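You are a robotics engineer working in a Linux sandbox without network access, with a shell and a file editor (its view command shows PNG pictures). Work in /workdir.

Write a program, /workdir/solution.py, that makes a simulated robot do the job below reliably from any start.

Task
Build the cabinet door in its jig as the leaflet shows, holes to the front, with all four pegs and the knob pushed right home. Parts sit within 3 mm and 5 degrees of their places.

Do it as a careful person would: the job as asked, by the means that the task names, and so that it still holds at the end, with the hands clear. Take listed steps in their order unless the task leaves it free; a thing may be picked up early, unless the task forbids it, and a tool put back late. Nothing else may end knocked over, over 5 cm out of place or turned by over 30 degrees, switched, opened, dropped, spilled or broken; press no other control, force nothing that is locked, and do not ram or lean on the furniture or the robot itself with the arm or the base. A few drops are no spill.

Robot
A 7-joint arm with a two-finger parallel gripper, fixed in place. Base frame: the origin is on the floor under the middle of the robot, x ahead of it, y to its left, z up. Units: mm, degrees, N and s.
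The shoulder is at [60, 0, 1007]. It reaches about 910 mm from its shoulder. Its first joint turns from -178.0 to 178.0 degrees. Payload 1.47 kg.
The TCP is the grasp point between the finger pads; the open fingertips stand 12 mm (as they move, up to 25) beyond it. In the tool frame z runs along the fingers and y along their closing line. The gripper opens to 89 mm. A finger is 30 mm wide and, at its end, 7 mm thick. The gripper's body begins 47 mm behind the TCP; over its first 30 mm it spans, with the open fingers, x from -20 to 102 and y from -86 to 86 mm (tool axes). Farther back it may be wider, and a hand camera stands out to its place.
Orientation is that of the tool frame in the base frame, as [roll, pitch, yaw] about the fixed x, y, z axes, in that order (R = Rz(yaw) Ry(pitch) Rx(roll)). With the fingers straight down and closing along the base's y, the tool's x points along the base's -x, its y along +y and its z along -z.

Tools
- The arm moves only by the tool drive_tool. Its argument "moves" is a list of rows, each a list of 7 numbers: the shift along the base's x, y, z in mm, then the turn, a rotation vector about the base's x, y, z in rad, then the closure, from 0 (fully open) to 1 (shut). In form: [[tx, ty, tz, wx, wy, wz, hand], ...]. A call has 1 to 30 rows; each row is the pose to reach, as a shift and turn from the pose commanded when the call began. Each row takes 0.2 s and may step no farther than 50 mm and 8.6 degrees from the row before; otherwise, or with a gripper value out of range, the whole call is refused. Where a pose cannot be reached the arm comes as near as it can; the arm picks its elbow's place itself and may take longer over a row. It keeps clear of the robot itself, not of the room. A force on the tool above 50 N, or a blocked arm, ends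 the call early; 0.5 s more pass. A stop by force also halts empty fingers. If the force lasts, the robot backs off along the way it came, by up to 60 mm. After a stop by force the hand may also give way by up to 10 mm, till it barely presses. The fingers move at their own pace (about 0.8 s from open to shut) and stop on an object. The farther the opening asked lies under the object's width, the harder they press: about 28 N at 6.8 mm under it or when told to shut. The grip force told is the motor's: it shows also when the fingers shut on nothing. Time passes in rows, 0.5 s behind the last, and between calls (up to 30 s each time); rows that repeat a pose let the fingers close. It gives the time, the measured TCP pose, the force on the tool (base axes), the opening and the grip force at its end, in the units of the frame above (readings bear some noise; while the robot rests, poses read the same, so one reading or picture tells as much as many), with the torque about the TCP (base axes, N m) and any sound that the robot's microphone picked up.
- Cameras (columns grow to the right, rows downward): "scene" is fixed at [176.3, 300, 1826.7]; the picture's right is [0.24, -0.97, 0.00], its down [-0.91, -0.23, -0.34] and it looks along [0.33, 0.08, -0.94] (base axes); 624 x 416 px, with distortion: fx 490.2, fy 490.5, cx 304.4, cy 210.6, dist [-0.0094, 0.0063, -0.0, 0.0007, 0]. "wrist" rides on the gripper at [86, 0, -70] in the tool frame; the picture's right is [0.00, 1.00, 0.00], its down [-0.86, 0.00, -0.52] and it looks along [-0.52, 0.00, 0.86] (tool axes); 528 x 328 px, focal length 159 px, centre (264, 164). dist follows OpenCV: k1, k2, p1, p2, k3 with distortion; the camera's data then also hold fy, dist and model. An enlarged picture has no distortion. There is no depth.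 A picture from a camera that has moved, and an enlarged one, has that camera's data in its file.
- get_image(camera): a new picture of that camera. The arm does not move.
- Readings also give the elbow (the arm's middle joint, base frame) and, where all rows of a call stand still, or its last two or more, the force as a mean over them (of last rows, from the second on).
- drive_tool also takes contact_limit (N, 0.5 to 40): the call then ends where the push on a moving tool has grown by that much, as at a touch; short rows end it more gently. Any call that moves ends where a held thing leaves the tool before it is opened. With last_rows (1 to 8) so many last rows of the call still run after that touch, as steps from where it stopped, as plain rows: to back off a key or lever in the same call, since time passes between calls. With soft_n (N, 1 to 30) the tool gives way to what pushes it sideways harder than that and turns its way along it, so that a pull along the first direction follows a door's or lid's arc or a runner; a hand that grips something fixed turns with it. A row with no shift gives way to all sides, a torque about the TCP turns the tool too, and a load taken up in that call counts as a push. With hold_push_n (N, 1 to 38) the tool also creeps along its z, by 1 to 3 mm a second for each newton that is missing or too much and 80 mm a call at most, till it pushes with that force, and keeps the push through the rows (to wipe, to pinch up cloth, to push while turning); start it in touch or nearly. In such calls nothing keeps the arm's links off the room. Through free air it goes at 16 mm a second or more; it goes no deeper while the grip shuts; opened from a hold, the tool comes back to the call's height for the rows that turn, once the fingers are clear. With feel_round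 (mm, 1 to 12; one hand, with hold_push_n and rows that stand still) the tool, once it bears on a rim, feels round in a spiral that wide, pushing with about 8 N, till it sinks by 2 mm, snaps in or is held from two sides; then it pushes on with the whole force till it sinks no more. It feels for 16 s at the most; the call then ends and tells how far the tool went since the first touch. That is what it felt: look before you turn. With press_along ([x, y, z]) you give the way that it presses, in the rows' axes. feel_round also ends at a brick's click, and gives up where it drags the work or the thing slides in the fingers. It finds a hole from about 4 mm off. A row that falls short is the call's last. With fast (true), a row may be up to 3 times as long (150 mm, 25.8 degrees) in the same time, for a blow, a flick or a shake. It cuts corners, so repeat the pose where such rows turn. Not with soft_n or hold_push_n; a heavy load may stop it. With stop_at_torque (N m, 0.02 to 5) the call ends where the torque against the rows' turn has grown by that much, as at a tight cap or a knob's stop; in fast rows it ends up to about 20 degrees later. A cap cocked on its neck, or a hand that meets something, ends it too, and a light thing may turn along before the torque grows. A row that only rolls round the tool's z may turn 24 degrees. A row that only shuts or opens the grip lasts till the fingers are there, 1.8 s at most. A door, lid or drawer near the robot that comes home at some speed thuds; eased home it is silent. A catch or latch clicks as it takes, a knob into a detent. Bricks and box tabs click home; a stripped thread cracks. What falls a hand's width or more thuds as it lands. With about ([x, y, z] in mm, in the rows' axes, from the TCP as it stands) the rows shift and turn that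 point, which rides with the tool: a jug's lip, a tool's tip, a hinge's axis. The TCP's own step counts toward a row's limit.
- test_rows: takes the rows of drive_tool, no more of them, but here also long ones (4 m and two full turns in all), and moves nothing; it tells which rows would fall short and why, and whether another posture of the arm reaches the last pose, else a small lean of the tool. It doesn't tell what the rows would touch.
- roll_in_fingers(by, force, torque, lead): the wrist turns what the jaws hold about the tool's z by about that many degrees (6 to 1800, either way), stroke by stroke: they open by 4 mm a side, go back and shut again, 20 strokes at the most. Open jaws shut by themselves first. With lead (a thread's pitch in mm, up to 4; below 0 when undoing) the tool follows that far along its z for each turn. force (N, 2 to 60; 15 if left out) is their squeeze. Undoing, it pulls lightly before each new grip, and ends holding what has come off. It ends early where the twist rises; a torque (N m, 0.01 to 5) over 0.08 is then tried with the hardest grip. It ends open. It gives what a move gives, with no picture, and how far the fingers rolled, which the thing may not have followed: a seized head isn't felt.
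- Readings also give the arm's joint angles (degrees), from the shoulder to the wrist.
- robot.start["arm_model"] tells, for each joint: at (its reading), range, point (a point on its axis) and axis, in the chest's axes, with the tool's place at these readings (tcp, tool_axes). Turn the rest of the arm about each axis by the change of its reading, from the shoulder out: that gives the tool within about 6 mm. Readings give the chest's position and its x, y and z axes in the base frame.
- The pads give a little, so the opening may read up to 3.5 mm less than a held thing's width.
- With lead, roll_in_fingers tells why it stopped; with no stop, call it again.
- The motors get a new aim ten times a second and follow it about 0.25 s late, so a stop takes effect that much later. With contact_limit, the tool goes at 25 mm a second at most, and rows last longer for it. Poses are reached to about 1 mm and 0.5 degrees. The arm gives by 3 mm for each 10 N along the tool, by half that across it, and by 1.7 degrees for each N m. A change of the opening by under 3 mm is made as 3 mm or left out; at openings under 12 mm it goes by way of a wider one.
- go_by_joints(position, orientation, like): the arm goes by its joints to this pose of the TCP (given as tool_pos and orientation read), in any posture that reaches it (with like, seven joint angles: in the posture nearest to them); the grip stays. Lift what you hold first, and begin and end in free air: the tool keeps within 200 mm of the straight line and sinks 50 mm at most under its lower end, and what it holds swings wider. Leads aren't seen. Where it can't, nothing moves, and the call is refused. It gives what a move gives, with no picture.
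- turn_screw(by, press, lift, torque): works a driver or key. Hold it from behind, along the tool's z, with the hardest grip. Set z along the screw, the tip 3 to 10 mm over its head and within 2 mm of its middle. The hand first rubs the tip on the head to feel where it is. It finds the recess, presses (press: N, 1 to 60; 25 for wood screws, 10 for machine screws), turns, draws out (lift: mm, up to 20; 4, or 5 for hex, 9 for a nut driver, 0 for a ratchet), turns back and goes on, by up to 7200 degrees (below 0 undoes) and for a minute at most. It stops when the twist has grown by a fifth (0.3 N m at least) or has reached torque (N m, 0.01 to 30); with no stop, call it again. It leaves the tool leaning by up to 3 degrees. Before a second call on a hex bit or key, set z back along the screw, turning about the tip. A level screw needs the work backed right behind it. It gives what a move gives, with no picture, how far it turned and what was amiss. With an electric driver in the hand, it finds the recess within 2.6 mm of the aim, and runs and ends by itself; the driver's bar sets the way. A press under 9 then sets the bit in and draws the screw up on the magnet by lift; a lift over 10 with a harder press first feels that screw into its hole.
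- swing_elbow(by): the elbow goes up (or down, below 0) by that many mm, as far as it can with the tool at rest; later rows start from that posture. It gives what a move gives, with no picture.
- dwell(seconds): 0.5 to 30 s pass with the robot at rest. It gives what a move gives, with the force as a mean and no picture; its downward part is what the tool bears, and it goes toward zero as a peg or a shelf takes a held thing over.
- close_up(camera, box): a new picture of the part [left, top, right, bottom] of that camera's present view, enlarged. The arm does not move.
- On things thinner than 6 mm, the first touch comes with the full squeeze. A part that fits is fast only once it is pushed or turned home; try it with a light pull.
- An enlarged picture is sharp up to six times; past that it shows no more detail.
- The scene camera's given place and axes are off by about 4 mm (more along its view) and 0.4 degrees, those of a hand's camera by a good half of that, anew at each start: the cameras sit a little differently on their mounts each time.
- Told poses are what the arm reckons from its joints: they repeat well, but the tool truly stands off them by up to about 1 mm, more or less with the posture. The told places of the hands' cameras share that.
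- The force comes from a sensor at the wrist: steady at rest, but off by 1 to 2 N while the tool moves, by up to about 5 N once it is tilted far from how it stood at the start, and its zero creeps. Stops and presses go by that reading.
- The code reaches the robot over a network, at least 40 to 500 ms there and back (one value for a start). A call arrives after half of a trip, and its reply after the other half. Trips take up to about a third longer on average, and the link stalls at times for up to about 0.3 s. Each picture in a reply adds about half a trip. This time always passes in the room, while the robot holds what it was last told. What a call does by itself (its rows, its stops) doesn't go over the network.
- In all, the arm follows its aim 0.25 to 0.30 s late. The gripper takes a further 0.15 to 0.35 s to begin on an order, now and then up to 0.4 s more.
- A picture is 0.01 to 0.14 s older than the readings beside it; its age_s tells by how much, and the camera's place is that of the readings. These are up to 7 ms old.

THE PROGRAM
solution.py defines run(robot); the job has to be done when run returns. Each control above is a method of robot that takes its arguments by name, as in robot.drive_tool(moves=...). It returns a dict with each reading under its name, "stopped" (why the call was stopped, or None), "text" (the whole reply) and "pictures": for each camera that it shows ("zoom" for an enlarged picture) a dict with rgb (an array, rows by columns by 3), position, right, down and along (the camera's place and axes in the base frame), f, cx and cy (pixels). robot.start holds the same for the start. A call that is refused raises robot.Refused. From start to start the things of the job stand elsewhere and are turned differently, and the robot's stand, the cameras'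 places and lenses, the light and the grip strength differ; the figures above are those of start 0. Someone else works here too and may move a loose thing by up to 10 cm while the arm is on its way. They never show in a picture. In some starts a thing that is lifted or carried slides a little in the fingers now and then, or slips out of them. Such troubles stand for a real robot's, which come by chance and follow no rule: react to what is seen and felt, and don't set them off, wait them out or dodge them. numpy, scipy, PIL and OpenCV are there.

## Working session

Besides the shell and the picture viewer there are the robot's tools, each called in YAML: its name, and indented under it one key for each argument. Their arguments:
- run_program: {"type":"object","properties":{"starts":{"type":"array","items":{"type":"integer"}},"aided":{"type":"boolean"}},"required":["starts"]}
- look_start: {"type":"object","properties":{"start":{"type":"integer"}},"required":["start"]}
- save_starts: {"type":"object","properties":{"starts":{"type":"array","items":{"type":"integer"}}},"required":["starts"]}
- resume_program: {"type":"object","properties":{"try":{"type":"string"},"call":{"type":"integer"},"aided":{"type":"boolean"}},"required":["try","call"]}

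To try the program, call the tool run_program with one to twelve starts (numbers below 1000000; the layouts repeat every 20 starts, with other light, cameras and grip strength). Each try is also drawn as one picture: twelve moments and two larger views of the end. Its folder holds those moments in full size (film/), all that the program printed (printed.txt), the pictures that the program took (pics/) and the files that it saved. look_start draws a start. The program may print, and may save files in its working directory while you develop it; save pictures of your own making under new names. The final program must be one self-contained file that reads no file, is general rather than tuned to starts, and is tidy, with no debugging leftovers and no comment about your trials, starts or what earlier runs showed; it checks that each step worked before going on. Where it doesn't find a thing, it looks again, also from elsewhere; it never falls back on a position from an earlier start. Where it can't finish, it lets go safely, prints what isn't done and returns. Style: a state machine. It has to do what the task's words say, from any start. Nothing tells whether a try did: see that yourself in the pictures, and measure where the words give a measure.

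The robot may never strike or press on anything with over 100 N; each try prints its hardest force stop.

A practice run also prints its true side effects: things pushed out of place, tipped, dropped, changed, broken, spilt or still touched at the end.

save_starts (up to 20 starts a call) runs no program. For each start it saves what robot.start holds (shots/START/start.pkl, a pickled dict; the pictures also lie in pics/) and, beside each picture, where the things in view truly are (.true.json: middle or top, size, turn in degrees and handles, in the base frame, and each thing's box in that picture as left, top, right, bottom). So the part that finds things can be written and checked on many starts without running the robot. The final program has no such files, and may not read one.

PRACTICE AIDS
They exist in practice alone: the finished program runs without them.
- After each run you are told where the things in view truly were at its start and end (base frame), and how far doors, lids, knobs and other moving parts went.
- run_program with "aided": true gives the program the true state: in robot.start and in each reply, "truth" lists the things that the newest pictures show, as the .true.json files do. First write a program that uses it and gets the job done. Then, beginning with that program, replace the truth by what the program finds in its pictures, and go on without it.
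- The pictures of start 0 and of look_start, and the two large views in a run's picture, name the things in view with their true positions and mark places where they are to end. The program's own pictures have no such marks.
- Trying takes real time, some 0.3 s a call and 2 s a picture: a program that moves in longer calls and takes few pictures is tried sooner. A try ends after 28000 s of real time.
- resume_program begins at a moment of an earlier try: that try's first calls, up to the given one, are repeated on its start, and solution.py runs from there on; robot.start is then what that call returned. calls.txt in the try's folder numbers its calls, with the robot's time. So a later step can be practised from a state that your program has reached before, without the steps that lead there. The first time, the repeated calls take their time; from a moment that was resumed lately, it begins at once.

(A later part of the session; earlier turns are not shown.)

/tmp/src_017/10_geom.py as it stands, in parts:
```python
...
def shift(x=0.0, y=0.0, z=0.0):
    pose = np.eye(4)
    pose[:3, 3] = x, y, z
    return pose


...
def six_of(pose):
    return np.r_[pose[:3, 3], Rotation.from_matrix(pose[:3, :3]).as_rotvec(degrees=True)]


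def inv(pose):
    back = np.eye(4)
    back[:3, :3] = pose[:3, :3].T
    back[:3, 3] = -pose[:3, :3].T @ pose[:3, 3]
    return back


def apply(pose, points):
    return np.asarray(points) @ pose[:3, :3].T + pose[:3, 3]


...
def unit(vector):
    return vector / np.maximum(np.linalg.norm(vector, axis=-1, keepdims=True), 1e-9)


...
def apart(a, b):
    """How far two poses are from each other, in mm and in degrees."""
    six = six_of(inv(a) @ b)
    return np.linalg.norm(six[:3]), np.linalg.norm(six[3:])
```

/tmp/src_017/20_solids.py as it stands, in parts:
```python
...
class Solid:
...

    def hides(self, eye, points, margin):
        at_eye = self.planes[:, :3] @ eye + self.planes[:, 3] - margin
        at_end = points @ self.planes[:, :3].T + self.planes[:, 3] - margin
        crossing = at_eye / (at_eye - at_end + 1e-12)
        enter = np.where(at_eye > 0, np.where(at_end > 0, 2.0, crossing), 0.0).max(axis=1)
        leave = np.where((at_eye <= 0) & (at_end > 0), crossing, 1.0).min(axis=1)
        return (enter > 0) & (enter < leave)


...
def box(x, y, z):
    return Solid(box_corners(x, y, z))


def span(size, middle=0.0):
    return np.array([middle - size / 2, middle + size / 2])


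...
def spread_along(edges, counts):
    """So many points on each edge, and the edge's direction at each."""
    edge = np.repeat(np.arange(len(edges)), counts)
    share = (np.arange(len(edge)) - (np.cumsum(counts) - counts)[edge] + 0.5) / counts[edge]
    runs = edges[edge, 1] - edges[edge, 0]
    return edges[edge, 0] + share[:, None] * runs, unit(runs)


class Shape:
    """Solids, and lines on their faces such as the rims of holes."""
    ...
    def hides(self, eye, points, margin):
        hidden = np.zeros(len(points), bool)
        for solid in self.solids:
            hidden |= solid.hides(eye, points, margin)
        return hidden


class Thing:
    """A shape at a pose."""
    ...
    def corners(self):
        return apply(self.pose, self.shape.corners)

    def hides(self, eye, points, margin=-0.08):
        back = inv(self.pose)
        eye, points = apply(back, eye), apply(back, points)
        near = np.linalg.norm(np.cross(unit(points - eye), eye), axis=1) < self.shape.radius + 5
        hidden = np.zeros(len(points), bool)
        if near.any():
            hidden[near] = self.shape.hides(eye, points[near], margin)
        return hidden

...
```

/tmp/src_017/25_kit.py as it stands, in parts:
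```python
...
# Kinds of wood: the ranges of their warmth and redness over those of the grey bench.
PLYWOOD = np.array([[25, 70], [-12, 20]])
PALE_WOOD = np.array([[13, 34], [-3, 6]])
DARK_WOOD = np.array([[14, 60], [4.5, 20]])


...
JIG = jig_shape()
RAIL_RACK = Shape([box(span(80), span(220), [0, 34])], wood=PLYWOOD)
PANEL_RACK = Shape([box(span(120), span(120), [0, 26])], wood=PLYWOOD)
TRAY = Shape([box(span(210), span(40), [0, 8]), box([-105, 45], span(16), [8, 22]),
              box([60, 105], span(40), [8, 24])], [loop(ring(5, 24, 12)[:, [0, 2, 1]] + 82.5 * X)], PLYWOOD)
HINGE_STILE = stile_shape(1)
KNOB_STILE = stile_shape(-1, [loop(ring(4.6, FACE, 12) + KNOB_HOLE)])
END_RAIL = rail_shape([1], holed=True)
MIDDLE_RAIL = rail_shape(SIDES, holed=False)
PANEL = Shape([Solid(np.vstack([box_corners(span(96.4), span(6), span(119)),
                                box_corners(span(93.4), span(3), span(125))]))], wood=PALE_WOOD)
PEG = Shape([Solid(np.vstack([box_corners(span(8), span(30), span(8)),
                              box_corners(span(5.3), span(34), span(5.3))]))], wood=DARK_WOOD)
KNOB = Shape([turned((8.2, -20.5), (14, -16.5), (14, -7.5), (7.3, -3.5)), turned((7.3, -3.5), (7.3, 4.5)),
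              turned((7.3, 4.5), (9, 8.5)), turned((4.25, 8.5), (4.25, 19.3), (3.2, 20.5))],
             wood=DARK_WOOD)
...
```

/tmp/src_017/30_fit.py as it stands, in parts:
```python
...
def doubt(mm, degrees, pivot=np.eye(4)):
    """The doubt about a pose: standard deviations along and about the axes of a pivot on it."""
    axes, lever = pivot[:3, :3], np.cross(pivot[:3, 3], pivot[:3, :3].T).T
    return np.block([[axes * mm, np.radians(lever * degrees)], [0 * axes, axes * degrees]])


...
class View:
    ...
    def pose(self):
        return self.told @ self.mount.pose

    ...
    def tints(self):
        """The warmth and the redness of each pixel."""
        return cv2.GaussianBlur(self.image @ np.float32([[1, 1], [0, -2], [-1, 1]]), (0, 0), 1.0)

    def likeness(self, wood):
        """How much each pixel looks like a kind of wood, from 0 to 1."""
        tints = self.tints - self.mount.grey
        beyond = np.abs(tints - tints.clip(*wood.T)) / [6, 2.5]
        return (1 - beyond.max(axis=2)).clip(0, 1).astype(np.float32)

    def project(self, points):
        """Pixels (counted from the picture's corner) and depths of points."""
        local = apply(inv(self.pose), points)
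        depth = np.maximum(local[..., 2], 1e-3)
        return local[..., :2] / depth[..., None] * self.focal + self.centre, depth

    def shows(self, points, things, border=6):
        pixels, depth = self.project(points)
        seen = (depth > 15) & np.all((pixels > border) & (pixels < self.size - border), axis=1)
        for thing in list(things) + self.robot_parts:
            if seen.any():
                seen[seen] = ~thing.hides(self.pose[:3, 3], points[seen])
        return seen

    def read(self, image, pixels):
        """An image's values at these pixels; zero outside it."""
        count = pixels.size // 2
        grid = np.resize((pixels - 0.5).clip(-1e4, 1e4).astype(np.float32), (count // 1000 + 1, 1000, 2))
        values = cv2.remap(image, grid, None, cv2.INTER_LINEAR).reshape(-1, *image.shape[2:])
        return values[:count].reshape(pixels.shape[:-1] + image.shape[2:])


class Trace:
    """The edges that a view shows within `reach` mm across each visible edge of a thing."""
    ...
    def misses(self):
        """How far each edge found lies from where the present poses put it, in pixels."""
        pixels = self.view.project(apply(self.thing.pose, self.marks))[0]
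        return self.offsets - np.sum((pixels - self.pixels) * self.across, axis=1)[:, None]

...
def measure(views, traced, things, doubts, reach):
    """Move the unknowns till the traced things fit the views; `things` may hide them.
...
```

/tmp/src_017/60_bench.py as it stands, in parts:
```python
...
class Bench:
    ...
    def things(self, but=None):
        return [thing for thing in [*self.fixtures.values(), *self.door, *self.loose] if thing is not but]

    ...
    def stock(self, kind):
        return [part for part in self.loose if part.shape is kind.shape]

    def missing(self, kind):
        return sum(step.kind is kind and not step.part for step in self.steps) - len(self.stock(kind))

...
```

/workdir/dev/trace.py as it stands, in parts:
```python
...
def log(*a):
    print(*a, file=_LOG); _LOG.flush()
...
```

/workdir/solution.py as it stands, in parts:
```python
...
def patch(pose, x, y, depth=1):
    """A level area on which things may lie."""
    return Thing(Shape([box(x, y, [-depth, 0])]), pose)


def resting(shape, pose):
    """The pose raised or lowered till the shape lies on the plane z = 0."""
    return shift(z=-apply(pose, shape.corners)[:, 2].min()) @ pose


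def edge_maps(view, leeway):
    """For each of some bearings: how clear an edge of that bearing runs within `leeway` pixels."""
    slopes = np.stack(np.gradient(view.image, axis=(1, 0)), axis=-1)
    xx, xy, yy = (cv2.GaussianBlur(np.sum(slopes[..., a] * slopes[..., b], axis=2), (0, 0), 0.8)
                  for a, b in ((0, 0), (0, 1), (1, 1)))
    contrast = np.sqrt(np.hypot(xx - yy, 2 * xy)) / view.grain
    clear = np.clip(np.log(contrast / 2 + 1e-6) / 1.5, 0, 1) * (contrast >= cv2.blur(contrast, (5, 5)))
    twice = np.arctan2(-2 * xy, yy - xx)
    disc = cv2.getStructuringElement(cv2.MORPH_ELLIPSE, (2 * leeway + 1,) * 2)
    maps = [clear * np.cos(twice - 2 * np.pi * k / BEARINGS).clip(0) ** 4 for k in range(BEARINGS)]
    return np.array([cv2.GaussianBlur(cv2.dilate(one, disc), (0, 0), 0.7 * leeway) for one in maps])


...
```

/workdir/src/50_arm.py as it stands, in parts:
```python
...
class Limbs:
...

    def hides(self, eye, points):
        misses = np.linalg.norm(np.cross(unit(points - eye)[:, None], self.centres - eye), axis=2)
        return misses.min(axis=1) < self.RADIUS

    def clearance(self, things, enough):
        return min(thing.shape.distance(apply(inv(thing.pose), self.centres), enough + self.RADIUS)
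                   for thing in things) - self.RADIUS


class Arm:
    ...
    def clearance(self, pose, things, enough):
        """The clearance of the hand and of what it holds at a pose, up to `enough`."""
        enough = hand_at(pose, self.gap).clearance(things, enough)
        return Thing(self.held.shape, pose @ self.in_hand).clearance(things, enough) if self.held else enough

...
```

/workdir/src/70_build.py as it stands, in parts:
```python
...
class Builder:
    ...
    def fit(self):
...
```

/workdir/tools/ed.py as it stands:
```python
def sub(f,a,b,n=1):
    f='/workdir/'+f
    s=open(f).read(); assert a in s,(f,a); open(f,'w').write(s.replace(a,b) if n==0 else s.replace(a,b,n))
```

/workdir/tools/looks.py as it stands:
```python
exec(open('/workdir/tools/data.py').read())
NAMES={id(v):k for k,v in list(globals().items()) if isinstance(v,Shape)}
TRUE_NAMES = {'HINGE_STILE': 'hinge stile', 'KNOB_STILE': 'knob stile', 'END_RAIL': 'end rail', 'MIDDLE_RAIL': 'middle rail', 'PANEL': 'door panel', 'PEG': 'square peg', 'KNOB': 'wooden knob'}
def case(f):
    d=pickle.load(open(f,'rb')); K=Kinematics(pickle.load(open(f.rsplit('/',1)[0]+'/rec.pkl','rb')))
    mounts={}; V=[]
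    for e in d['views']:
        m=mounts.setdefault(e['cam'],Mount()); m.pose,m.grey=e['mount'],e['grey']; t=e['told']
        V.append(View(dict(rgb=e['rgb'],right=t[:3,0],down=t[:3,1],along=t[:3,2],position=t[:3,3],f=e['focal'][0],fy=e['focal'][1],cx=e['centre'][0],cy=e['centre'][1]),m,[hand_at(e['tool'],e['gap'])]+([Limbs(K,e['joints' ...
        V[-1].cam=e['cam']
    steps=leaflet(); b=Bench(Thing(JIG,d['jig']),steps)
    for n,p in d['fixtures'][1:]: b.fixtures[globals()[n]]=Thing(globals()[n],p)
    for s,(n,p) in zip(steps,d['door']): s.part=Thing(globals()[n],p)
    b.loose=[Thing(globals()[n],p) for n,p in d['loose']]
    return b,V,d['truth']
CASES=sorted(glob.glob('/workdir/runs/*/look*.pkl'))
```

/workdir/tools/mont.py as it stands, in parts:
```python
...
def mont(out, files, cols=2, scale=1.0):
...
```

View /tmp/a.png

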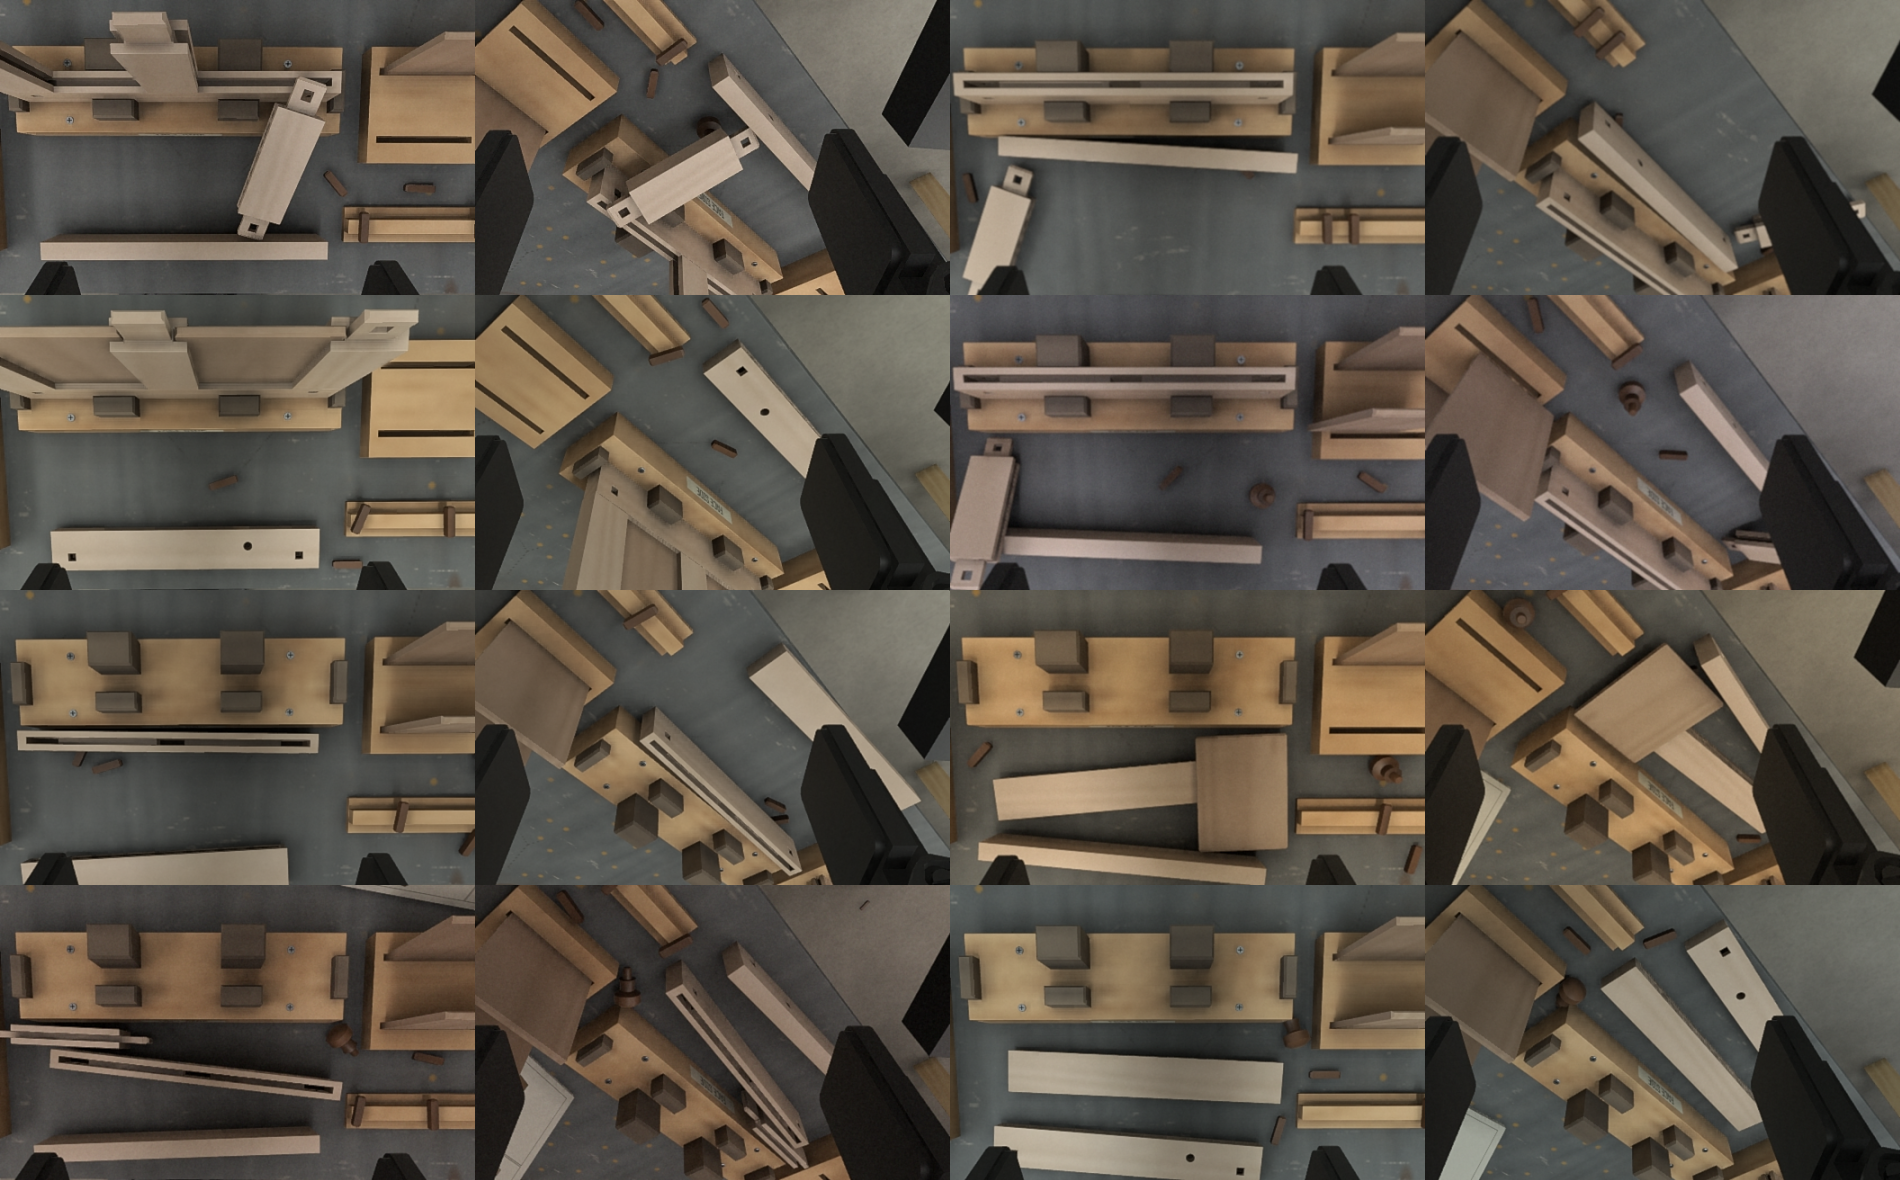

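View /tmp/b.png

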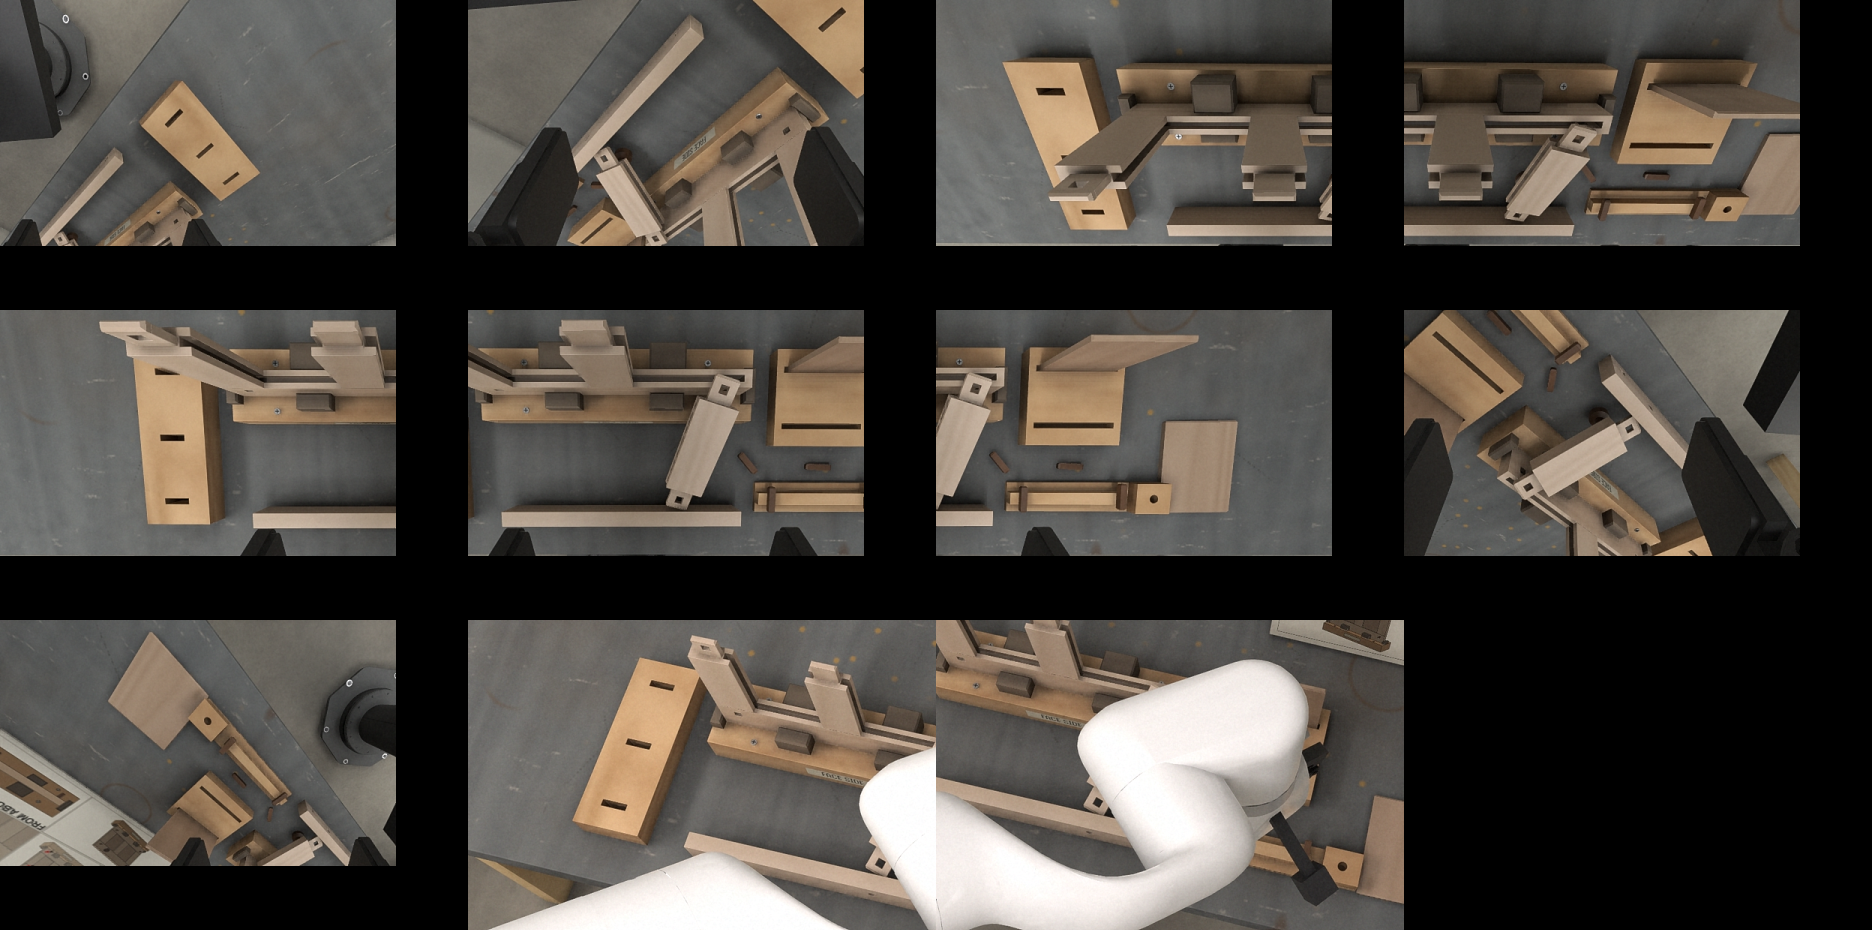

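```bash
cd /workdir && cat > /tmp/t.py <<'EOF'
exec(open('/workdir/tools/looks.py').read())
rng=np.random.default_rng(0)
def face_pts(shape,n=60):
    out=[]
    for k,s in enumerate(shape.solids):
        c=np.unique(s.edges.reshape(-1,3),axis=0)
        for p in s.planes:
            on=c[np.abs(c@p[:3]+p[3])<0.01]
            if len(on)<3 or np.sort(np.ptp(on,axis=0))[1]<(3 if shape is KNOB else 7): continue
            w=rng.dirichlet(np.ones(len(on))*2,n if shape is not KNOB else 3); out+=[np.r_[q,p[:3],k] for q in w@on]
    return np.array(out)
FP={s:face_pts(s) for s in [JIG,RAIL_RACK,PANEL_RACK,TRAY,HINGE_STILE,KNOB_STILE,END_RAIL,MIDDLE_RAIL,PANEL,PEG,KNOB]}
COL={'table':(128,128,128),'ply':(0,200,255),'block':(0,0,0),'pale':(255,100,0),'panel':(0,160,0),'dark':(0,0,255)}
ims=[[],[]]
for s in (5,7,9,10,11,13,15,16):
    b,V,T=case(f'/workdir/runs/018_start{s}/look1.pkl'); D={k:[] for k in COL}
    for v in V[:9]:
        sm=cv2.GaussianBlur(v.rgb.astype(np.float32),(0,0),1.2)
        P=apply(b.jig.pose,np.c_[rng.uniform(-400,500,150),rng.uniform(-190,140,150),np.zeros(150)]); P=P[v.shows(P,b.things())]
        D['table']+=list(v.read(sm,v.project(P)[0]))
        for t in b.things():
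            F=FP[t.shape]; 
            if t.shape in(HINGE_STILE,): F=F[F[:,5]<0.9]
            if t.shape in(END_RAIL,MIDDLE_RAIL): F=F[(np.abs(F[:,3])<0.9)&(F[:,6]==0)]
            F=F[rng.random(len(F))<0.25]
            P=apply(t.pose,F[:,:3]); ok=v.shows(P,b.things())&(np.sum(unit(v.pose[:3,3]-P)*(F[:,3:6]@t.pose[:3,:3].T),axis=1)>0.3)
            if not ok.any(): continue
            for c,k in zip(v.read(sm,v.project(P[ok])[0]),F[ok,6]):
                D['block' if t.shape is JIG and k else 'panel' if t.shape is PANEL else 'ply' if t.shape.wood is PLYWOOD else 'pale' if t.shape.wood is PALE_WOOD else 'dark'].append(c)
    g=np.median(np.log(np.array(D['table'])+5)@[[1,1],[0,-2],[-1,1]],axis=0)
    A=np.full((400,470,3),255,np.uint8); B=A.copy()
    for x in range(0,100,20): A[:,int(50+4*x)]=220; B[:,int(50+4*x)]=220
    for y in (-10,0,10,20): A[int(250-8*y)]=220
    for k,c in D.items():
        c=np.array(c); t=100*(np.log(c+5)@[[1,1],[0,-2],[-1,1]]-g)
        for (w,r),l in zip(t,c.mean(1)):
            cv2.circle(A,(int(50+4*w),int(250-8*r)),1,COL[k],-1); cv2.circle(B,(int(50+4*w),int(399-2*l)),1,COL[k],-1)
    ims[0].append(A); ims[1].append(B); print(s,100*g,V[0].mount.grey)
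mont('/tmp/a.png',ims[0][:4]+ims[1][:4]+ims[0][4:]+ims[1][4:],4,0.8)
EOF
python3 /tmp/t.py
```

```text
5 [ 2.1  -2.14] [ 1.29 -2.58]
7 [ 0.91 -4.66] [ 1.01 -4.41]
9 [ 2.21 -7.35] [ 1.4  -6.48]
10 [-2.96  3.99] [-2.51  2.77]
11 [ 2.2  -5.65] [ 0.96 -5.04]
13 [17.55 -7.62] [12.96 -6.58]
15 [8.81 1.12] [6.06 0.26]
16 [-2.19 -7.35] [-1.95 -6.11]
```

View /tmp/a.png

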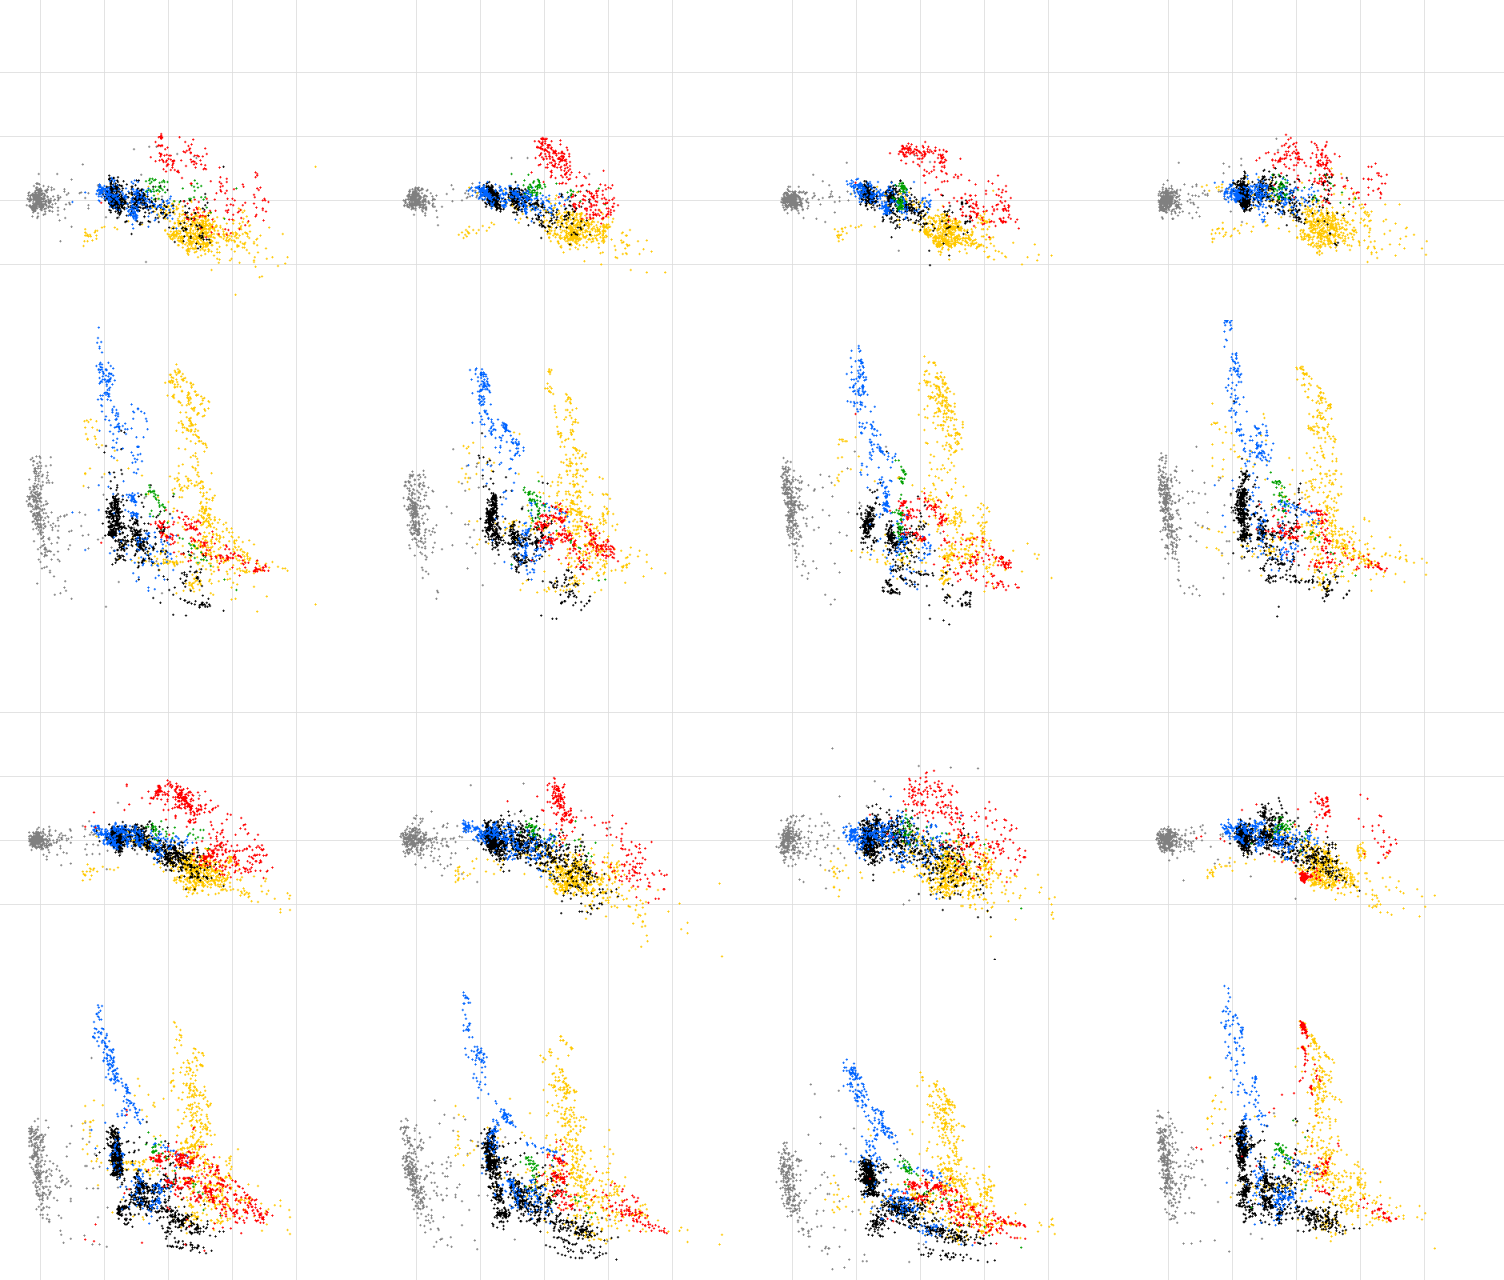

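```bash
cd /workdir && cat > /tmp/p.py <<'EOF'
import sys; sys.path.insert(0,'/workdir/tools')
from ed import sub
f='src/20_solids.py'
sub(f,'''    def hides(self, eye, points, margin):
        at_eye = self.planes[:, :3] @ eye + self.planes[:, 3] - margin
        at_end = points @ self.planes[:, :3].T + self.planes[:, 3] - margin
''','''    def entry(self, eye, points):
        """The share of the way from an eye to each point that lies before the solid; 1 if it is not in the way."""
        at_eye = self.planes[:, :3] @ eye + self.planes[:, 3] + 0.08
        at_end = points @ self.planes[:, :3].T + self.planes[:, 3] + 0.08
''')
sub(f,'return (enter > 0) & (enter < leave)','return np.where((enter > 0) & (enter < leave), enter, 1.0)')
sub(f,'''
    def hides(self, eye, points, margin):
        hidden = np.zeros(len(points), bool)
        for solid in self.solids:
            hidden |= solid.hides(eye, points, margin)
        return hidden
''','')
sub(f,'''    def hides(self, eye, points, margin=-0.08):''','''    def entry(self, eye, points):''')
sub(f,'''        hidden = np.zeros(len(points), bool)
        if near.any():
            hidden[near] = self.shape.hides(eye, points[near], margin)
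        return hidden
''','''        shares = np.ones(len(points))
        if near.any():
            shares[near] = np.min([solid.entry(eye, points[near]) for solid in self.shape.solids], axis=0)
        return shares
''')
sub('src/50_arm.py','def hides(self, eye, points):','def entry(self, eye, points):')
sub('src/50_arm.py','return misses.min(axis=1) < self.RADIUS','return 1.0 * (misses.min(axis=1) > self.RADIUS)')
f='src/30_fit.py'
sub(f,'seen[seen] = ~thing.hides(self.pose[:3, 3], points[seen])','seen[seen] = thing.entry(self.pose[:3, 3], points[seen]) == 1')
sub(f,'''        return cv2.GaussianBlur(self.image @ np.float32([[1, 1], [0, -2], [-1, 1]]), (0, 0), 1.0)
''','''        smooth = cv2.GaussianBlur(self.rgb.astype(np.float32), (0, 0), 1.2)
        return 100 * np.log(smooth + 5) @ np.float32([[1, 1.2], [0, -2], [-1, 0.8]])

    def learn_grey(self):
        """Take the cooler half of the picture for the bench."""
        tints = self.tints.reshape(-1, 2)
        self.mount.grey = np.median(tints[tints[:, 0] < np.median(tints[:, 0])], axis=0)
''')
f='src/25_kit.py'
sub(f,'''PLYWOOD = np.array([[25, 70], [-12, 20]])
PALE_WOOD = np.array([[13, 34], [-3, 6]])
DARK_WOOD = np.array([[14, 60], [4.5, 20]])
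''','''PLYWOOD = np.array([[24, 80], [-3, 20]])
PALE_WOOD = np.array([[15, 39], [2, 9]])
PANEL_WOOD = np.array([[21, 48], [5, 12]])
DARK_WOOD = np.array([[26, 75], [9.5, 24]])
''')
sub(f,'''span(125))]))], wood=PALE_WOOD)''','''span(125))]))], wood=PANEL_WOOD)''')
EOF
python3 /tmp/p.py; cat > src/32_spot.py <<'EOF'
# ---------------------------------------------------------------------------
# Searching: where a shape lies, by a swarm of guesses that climb to what the views show
# ---------------------------------------------------------------------------

BEARINGS = 12
LEEWAYS = (4, 2, 1)     # pixels by which an edge may be missed, from the first guesses to the last
CHANCE = np.random.default_rng(0)


def patch(pose, x, y, depth=1):
    """A level area on which things may lie."""
    return Thing(Shape([box(x, y, [-depth, 0])]), pose)


def resting(shape, pose):
    """The pose raised or lowered till the shape lies on the plane z = 0."""
    return shift(z=-apply(pose, shape.corners)[:, 2].min()) @ pose


def nudges(shifts, turns):
    poses = np.tile(np.eye(4), (len(turns), 1, 1))
    poses[:, :3, 3], poses[:, :3, :3] = shifts, Rotation.from_rotvec(turns, degrees=True).as_matrix()
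    return poses


@functools.lru_cache(maxsize=48)
def edge_maps(view, leeway):
    """For each of some bearings: how clear an edge of that bearing runs within `leeway` pixels."""
    slopes = np.stack(np.gradient(view.image, axis=(1, 0)), axis=-1)
    xx, xy, yy = (cv2.GaussianBlur(np.sum(slopes[..., a] * slopes[..., b], axis=2), (0, 0), 0.8)
                  for a, b in ((0, 0), (0, 1), (1, 1)))
    contrast = np.sqrt(np.hypot(xx - yy, 2 * xy)) / view.grain
    clear = np.clip(np.log(contrast / 2.5 + 1e-6) / 1.5, 0, 1) * (contrast >= 1.1 * cv2.blur(contrast, (5, 5)))
    twice = np.arctan2(-2 * xy, yy - xx)
    disc = cv2.getStructuringElement(cv2.MORPH_ELLIPSE, (2 * leeway + 1,) * 2)
    maps = [clear * np.cos(twice - 2 * np.pi * k / BEARINGS).clip(0) ** 4 for k in range(BEARINGS)]
    return np.float16([cv2.GaussianBlur(cv2.dilate(one, disc), (0, 0), 0.9 * leeway) for one in maps])


class Evidence:
    """A view, made ready to be asked about many points at once."""

    def __init__(self, view, wood, things):
        self.view, self.likeness = view, view.likeness(wood)
        cells = np.stack(np.meshgrid(*(np.arange(1.5, size + 2, 3) for size in view.size)), axis=-1)
        rays = np.dstack([(cells - view.centre) / view.focal, np.ones(cells.shape[:2])]).reshape(-1, 3)
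        entries = [thing.entry(view.pose[:3, 3], apply(view.pose, 2000 * rays)) for thing in things + view.robot_parts]
        self.depths = np.kron(2000 * np.min(entries, axis=0).reshape(cells.shape[:2]), np.ones((3, 3)))
        self.depths = np.pad(self.depths[3:view.size[1] - 3, 3:view.size[0] - 3], 3)

    def locate(self, points):
        """The cells of points (x, y, z first, in the camera's axes), and whether no known thing hides them."""
        depths = np.maximum(points[2], 1)
        cells = tuple((points[k] / depths * self.view.focal[k] + self.view.centre[k])
                      .clip(0, self.view.size[k] - 1).astype(int) for k in (1, 0))
        return cells, depths < self.depths[cells]


class Swarm:
    """Looks for a shape in some views, among known things."""

    def __init__(self, views, shape, things):
        self.shape, self.evidence = shape, [Evidence(view, shape.wood, things) for view in views]
        odds = np.cumsum(shape.lengths ** 0.6 * np.minimum(1, 8 * shape.lengths / shape.radius) * shape.crease)
        edge = np.searchsorted(odds, np.linspace(0.005, 0.995, 80) * odds[-1])
        self.marks, self.ways = spread_along(shape.edges, np.bincount(edge, minlength=len(odds)))
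        self.sides = shape.sides[edge]
        inner = (self.marks - 2.5 * unit(self.sides.sum(axis=1)))[self.sides.any(axis=(1, 2))]
        self.inner = np.vstack([inner[::2], inner[1::6] / 2])

    def colour(self, poses, points):
        """For each pose: how well the points suit the wood, and lie outside the known things."""
        like = seen = 0
        for evidence in self.evidence:
            cells, shown = evidence.locate(self._local(evidence, poses, points, 1))
            like, seen = like + evidence.likeness[cells] * shown, seen + shown
        return (like.sum(axis=1) / (seen.sum(axis=1) + 0.02 * len(points))) ** 2 * np.mean(seen > 0, axis=1)

    def outline(self, poses, leeway):
        """For each pose: the share of the shape's edges that are found."""
        found = seen = 0
        for evidence in self.evidence:
            eyes = np.einsum('nij,ni->nj', poses[:, :3, :3], evidence.view.pose[:3, 3] - poses[:, :3, 3])
            facing = [eyes @ side.T >= np.sum(side * self.marks, axis=1) for side in self.sides.transpose(1, 0, 2)]
            points, ways = (self._local(evidence, poses, *some) for some in ((self.marks, 1), (self.ways, 0)))
            cells, shown = evidence.locate(points * (1 - 3 / np.maximum(points[2], 5)))
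            shown &= facing[0] | facing[1]
            runs = ways[:2] * points[2] - points[:2] * ways[2]
            bearings = np.round(np.arctan2(runs[1], runs[0]) * BEARINGS / np.pi).astype(int) % BEARINGS
            found += np.sum(edge_maps(evidence.view, leeway)[(bearings, *cells)] * shown, axis=1, dtype=float)
            seen += shown.sum(axis=1)
        return found / (seen + 3 * len(self.evidence))

    @staticmethod
    def _local(evidence, poses, points, weight):
        relative = np.float32(inv(evidence.view.pose) @ poses)[:, :3].transpose(1, 0, 2)
        return relative @ np.float32(np.column_stack([points, np.full(len(points), weight)]).T)

    def rate(self, poses, leeway):
        return self.colour(poses, self.inner) * (0.05 * leeway + self.outline(poses, leeway))

    def scatter(self, rests, area, height=0.0):
        """Guesses on an area in these rests; with a height, also guesses above it and in any attitude."""
        count = 30000
        rests = np.array([resting(self.shape, rest) for rest in rests])
        which = CHANCE.integers(len(rests), size=10 * count)
        places = CHANCE.uniform(area.shape.low, area.shape.high, (len(which), 3))
        places[:, 2] = rests[which, 2, 3] + CHANCE.exponential(height, len(which)) * (CHANCE.random(len(which)) < 0.7)
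        places = apply(area.pose, places)
        odds = self.colour(nudges(places, 0 * places), np.zeros((1, 3))) ** 3 + 1e-9
        chosen = CHANCE.choice(len(places), count, p=odds / odds.sum())
        tumbles = CHANCE.normal(size=(count, 3)) * CHANCE.choice([0, 20, 90], (count, 1)) * bool(height)
        yaws = nudges(-rests[which[chosen], :3, 3], np.outer(CHANCE.uniform(0, 360, count), Z))
        return nudges(places[chosen], tumbles) @ yaws @ rests[which[chosen]]

    def _distinct(self, poses, scores, count, distance):
        """The best poses that put the shape's corners so far apart."""
        moments = np.einsum('nij,j,nkj->nik', poses[:, :3, :3], self.shape.high - self.shape.low, poses[:, :3, :3])
        middle = (self.shape.corners.mean(axis=0) + self.inner.mean(axis=0)) / 2
        traits = np.hstack([poses[:, :3, 3] + poses[:, :3, :3] @ middle, moments.reshape(-1, 9) / 3])
        kept, order = [], np.argsort(-scores)
        while len(order) and len(kept) < count:
            kept.append(order[0])
            order = order[np.linalg.norm(traits[order] - traits[order[0]], axis=1) > distance]
        return poses[kept]

    def climb(self, poses, free):
        """The best poses near these guesses, the best first; unless `free`, they keep their height and lean."""
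        levers = np.linalg.norm((self.shape.high - self.shape.low) * (1 - np.eye(3)), axis=1) / 2
        poses = poses[np.argsort(-self.colour(poses, self.inner))[:3000]]
        scores = self.rate(poses, LEEWAYS[0])
        for leeway, count in zip(LEEWAYS, (80, 40, 16)):
            stride = leeway * np.sqrt(self.shape.radius) / 7
            poses = self._distinct(poses, scores, count, 2 + stride)
            for _ in range(14):
                steps = stride * CHANCE.normal(size=(len(poses), 12, 6)) * CHANCE.random((len(poses), 12, 6)) ** 2
                steps[:, 0] = 0
                steps[..., 3:] = np.degrees(steps[..., 3:] / levers)
                steps = np.einsum('nij,nksj->nksi', poses[:, :3, :3], steps.reshape(len(poses), 12, 2, 3))
                steps[:, 8 * free:] *= [[1, 1, 0], [0, 0, 1]]
                brood = np.repeat(poses, 12, axis=0)
                moves = nudges(*steps.reshape(-1, 2, 3).transpose(1, 0, 2))
                brood[:, :3, :3], brood[:, :3, 3] = moves[:, :3, :3] @ brood[:, :3, :3], (brood + moves)[:, :3, 3]
                scores = self.rate(brood, leeway).reshape(-1, 12)
                poses, scores = brood[12 * np.arange(len(poses)) + scores.argmax(axis=1)], scores.max(axis=1)
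        return self._distinct(poses, scores, 16, 3)
EOF
cat > tools/test_find.py <<'EOF'
exec(open('/workdir/tools/looks.py').read())
for f in [c for c in CASES if any(a in c for a in sys.argv[1:])]:
    b,V,T=case(f); J=b.jig.pose; V[-2].learn_grey()
    def err(t): return min([999]+[np.linalg.norm(t.place-x['centre']) for x in T if x['name']==TRUE_NAMES[NAMES[id(t.shape)]]])
    b.loose=[t for t in b.loose if err(t)<4]
    print(f[14:])
    for kind in dict.fromkeys(s.kind for s in b.steps):
        if not b.missing(kind): continue
        t0=time.time(); others=b.things(); table=patch(J,[-900,900],[-200,900],50)
        sw=Swarm(V,kind.shape,others+[table]); t1=time.time()
        P=sw.scatter(kind.rests,b.top,40); t2=time.time(); P=sw.climb(P,True); t3=time.time()
        out=[]
        for p,r in zip(P[:8],sw.rate(P,1)):
            t=Thing(kind.shape,p); e0=err(t); fit=measure(V,[t],others,{t:doubt(2,np.degrees(2/(np.linalg.norm((t.shape.high-t.shape.low)*(1-np.eye(3)),axis=1)/2))) },4)
            c=sw.colour(t.pose[None],sw.inner)[0]
            out.append((fit.support*c,t,'r%.2f s%.2f c%.2f e%.0f>%.0f%s'%(r,fit.support,c,e0,err(t),'X' if t.clearance(others,0)<-2.5 else '')))
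        n=sum(x['name']==TRUE_NAMES[NAMES[id(kind.shape)]] and x['centre'][2]>700 for x in T)-len(b.stock(kind))-sum(t.shape is kind.shape for t in b.door)
        print('  %-6s n%d %.0f+%.0f+%.0f+%.0fs'%(NAMES[id(kind.shape)][:6],n,t1-t0,t2-t1,t3-t2,time.time()-t3),' | '.join(o[2] for o in sorted(out,key=lambda o:-o[0])[:5]),flush=True)
        for s,t,_ in sorted(out,key=lambda o:-o[0]):
            if err(t)<3 and t.clearance(b.loose,0)>-2.5: b.loose.append(t)
EOF
python3 tools/test_find.py start5/
```

```text
018_start5/look1.pkl
  PEG    n3 1+0+5+0s r0.45 s0.44 c0.95 e2>3 | r0.53 s0.42 c0.93 e0>1 | r0.49 s0.41 c0.91 e1>2 | r0.41 s0.38 c0.91 e4>3 | r0.37 s0.39 c0.86 e85>84
  KNOB   n1 1+1+2+1s r0.51 s0.47 c0.95 e1>1 | r0.40 s0.36 c0.77 e4>5 | r0.30 s0.29 c0.75 e12>11 | r0.28 s0.29 c0.73 e9>10 | r0.30 s0.27 c0.78 e11>10
018_start5/look2.pkl
  END_RA n1 1+0+4+1s r0.56 s0.54 c0.99 e1>1X | r0.53 s0.54 c0.99 e2>1 | r0.49 s0.33 c0.97 e1>4X | r0.44 s0.32 c0.97 e6>3 | r0.42 s0.34 c0.82 e7>8X
  PEG    n3 1+0+2+0s r0.48 s0.44 c0.93 e2>3 | r0.41 s0.43 c0.95 e104>104 | r0.50 s0.43 c0.90 e2>2 | r0.36 s0.36 c0.98 e103>102 | r0.50 s0.40 c0.85 e1>2
  KNOB   n1 1+0+2+1s r0.23 s0.45 c0.61 e9>11 | r0.25 s0.36 c0.74 e8>8 | r0.22 s0.41 c0.62 e14>14 | r0.24 s0.35 c0.67 e11>9 | r0.29 s0.30 c0.77 e14>15
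018_start5/look3.pkl
  END_RA n1 1+1+5+1s r0.43 s0.54 c0.99 e4>0X | r0.55 s0.53 c0.99 e2>0X | r0.55 s0.53 c0.99 e2>0X | r0.52 s0.52 c0.99 e2>0X | r0.41 s0.33 c0.96 e5>3
  PANEL  n1 1+0+2+1s r0.64 s0.47 c0.99 e2>3 | r0.23 s0.44 c0.60 e290>290 | r0.23 s0.16 c0.77 e292>293X | r0.22 s0.18 c0.67 e259>257X | r0.23 s0.23 c0.51 e168>167X
  PEG    n3 1+1+2+0s r0.42 s0.43 c0.98 e2>2 | r0.38 s0.41 c0.91 e352>353 | r0.45 s0.42 c0.90 e2>3 | r0.46 s0.41 c0.91 e1>2 | r0.40 s0.46 c0.67 e329>330
  KNOB   n1 1+0+2+1s r0.13 s0.17 c0.72 e216>216X | r0.14 s0.09 c0.74 e211>212X | r0.13 s0.10 c0.64 e222>224X | r0.12 s0.09 c0.71 e227>229X | r0.12 s0.08 c0.73 e219>218X
```

```bash
cd /workdir && cat >> tools/looks.py <<'EOF'
def crops(V,t,things,size=130):
    out=[]
    for v in V:
        p,d=v.project(t.place)
        if not (np.all(p>0) and np.all(p<v.size)): continue
        r=1.3*t.shape.radius*v.focal[0]/d; s=size/(2*r)
        im=cv2.warpAffine(np.ascontiguousarray(v.rgb[...,::-1]),np.array([[s,0,size/2-s*(p[0]-.5)-.5],[0,s,size/2-s*(p[1]-.5)-.5]]),(size,size),flags=cv2.INTER_CUBIC)
        im=np.clip(im*1.4,0,255).astype(np.uint8)
        tr=Trace(v,t,things,1.0)
        if tr.count:
            w=(tr.strengths*np.exp(-0.25*(tr.offsets/tr.blur[:,None])**2)).max(1)
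            for q,x in zip(tr.pixels,w): cv2.circle(im,tuple(int(round(c*16)) for c in ((q-p)*s+size/2-.5)),16,(0,255,0) if x>0.3 else (0,0,255),-1,cv2.LINE_AA,4)
        out.append(im)
    return out
EOF
cat > /tmp/t.py <<'EOF'
exec(open('/workdir/tools/looks.py').read())
b,V,T=case('/workdir/runs/018_start5/look3.pkl'); J=b.jig.pose; V[-2].learn_grey(); kind=b.steps[7].kind
others=b.things(); sw=Swarm(V,kind.shape,others+[patch(J,[-900,900],[-200,900],50)])
P=sw.climb(sw.scatter(kind.rests,b.top,40),True); ims=[]
for p in P[:7]:
    t=Thing(PEG,p); fit=measure(V,[t],others,{t:doubt(2,[6,15,6])},4); print(six_of(inv(J)@t.pose),fit.support,fit.share)
    c=crops(V,t,others); ims+=(c+[c[0]*0]*8)[:8]
mont('/tmp/a.png',ims,8)
for x in T: print(x['name'],apply(inv(J),x['centre']),x['tilt'])
print(six_of(J),six_of(V[0].mount.pose))
EOF
python3 /tmp/t.py
```

```text
[ -61.55 -174.29  163.95   62.71   13.54   83.41] 0.6023601156045247 0.6726749601695234
[272.74 -99.6    1.63   0.43   0.18 -91.2 ] 0.44770640712535315 0.5235889266742869
[469.22 181.09  15.57   5.85  42.58 155.79] 0.3180864411689035 0.3927666520530624
[470.81 182.74  14.94 -43.37 -11.64 -14.57] 0.4415826582729827 0.49104648929384087
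[246.21  13.58  74.01 -64.7   65.63 -49.34] 0.15896957259423009 0.22858558002675833
[ 173.94  -93.66    5.13   26.61   -0.55 -136.43] 0.35113727859320526 0.3937194642038089
[257.64  12.7   75.11  27.22  -6.13 -91.44] 0.2603805547762397 0.3555045644316496
hinge stile [ 0.02  0.6  62.62] 90
knob stile [   4.39 -162.07   22.62] 90
end rail [-127.97    0.91  140.62] 90
middle rail [  0.02   0.6  140.62] 90
end rail [ 97.72 -74.42  64.62] 160
door panel [ 442.58 -102.6     3.62] 180
door panel [259.72  23.3   68.62] 90
square peg [ 198.31 -140.97   26.62] 90
square peg [173.23 -94.1    4.62] 90
square peg [ 269.35 -100.52    4.62] 90
square peg [ 327.02 -139.16   26.62] 90
wooden knob [  90.4  -105.47   21.62] 180
[413.56 342.58 739.38   0.     0.   -44.55] [-1.76  1.75  0.18  0.21  0.17 -0.17]
```

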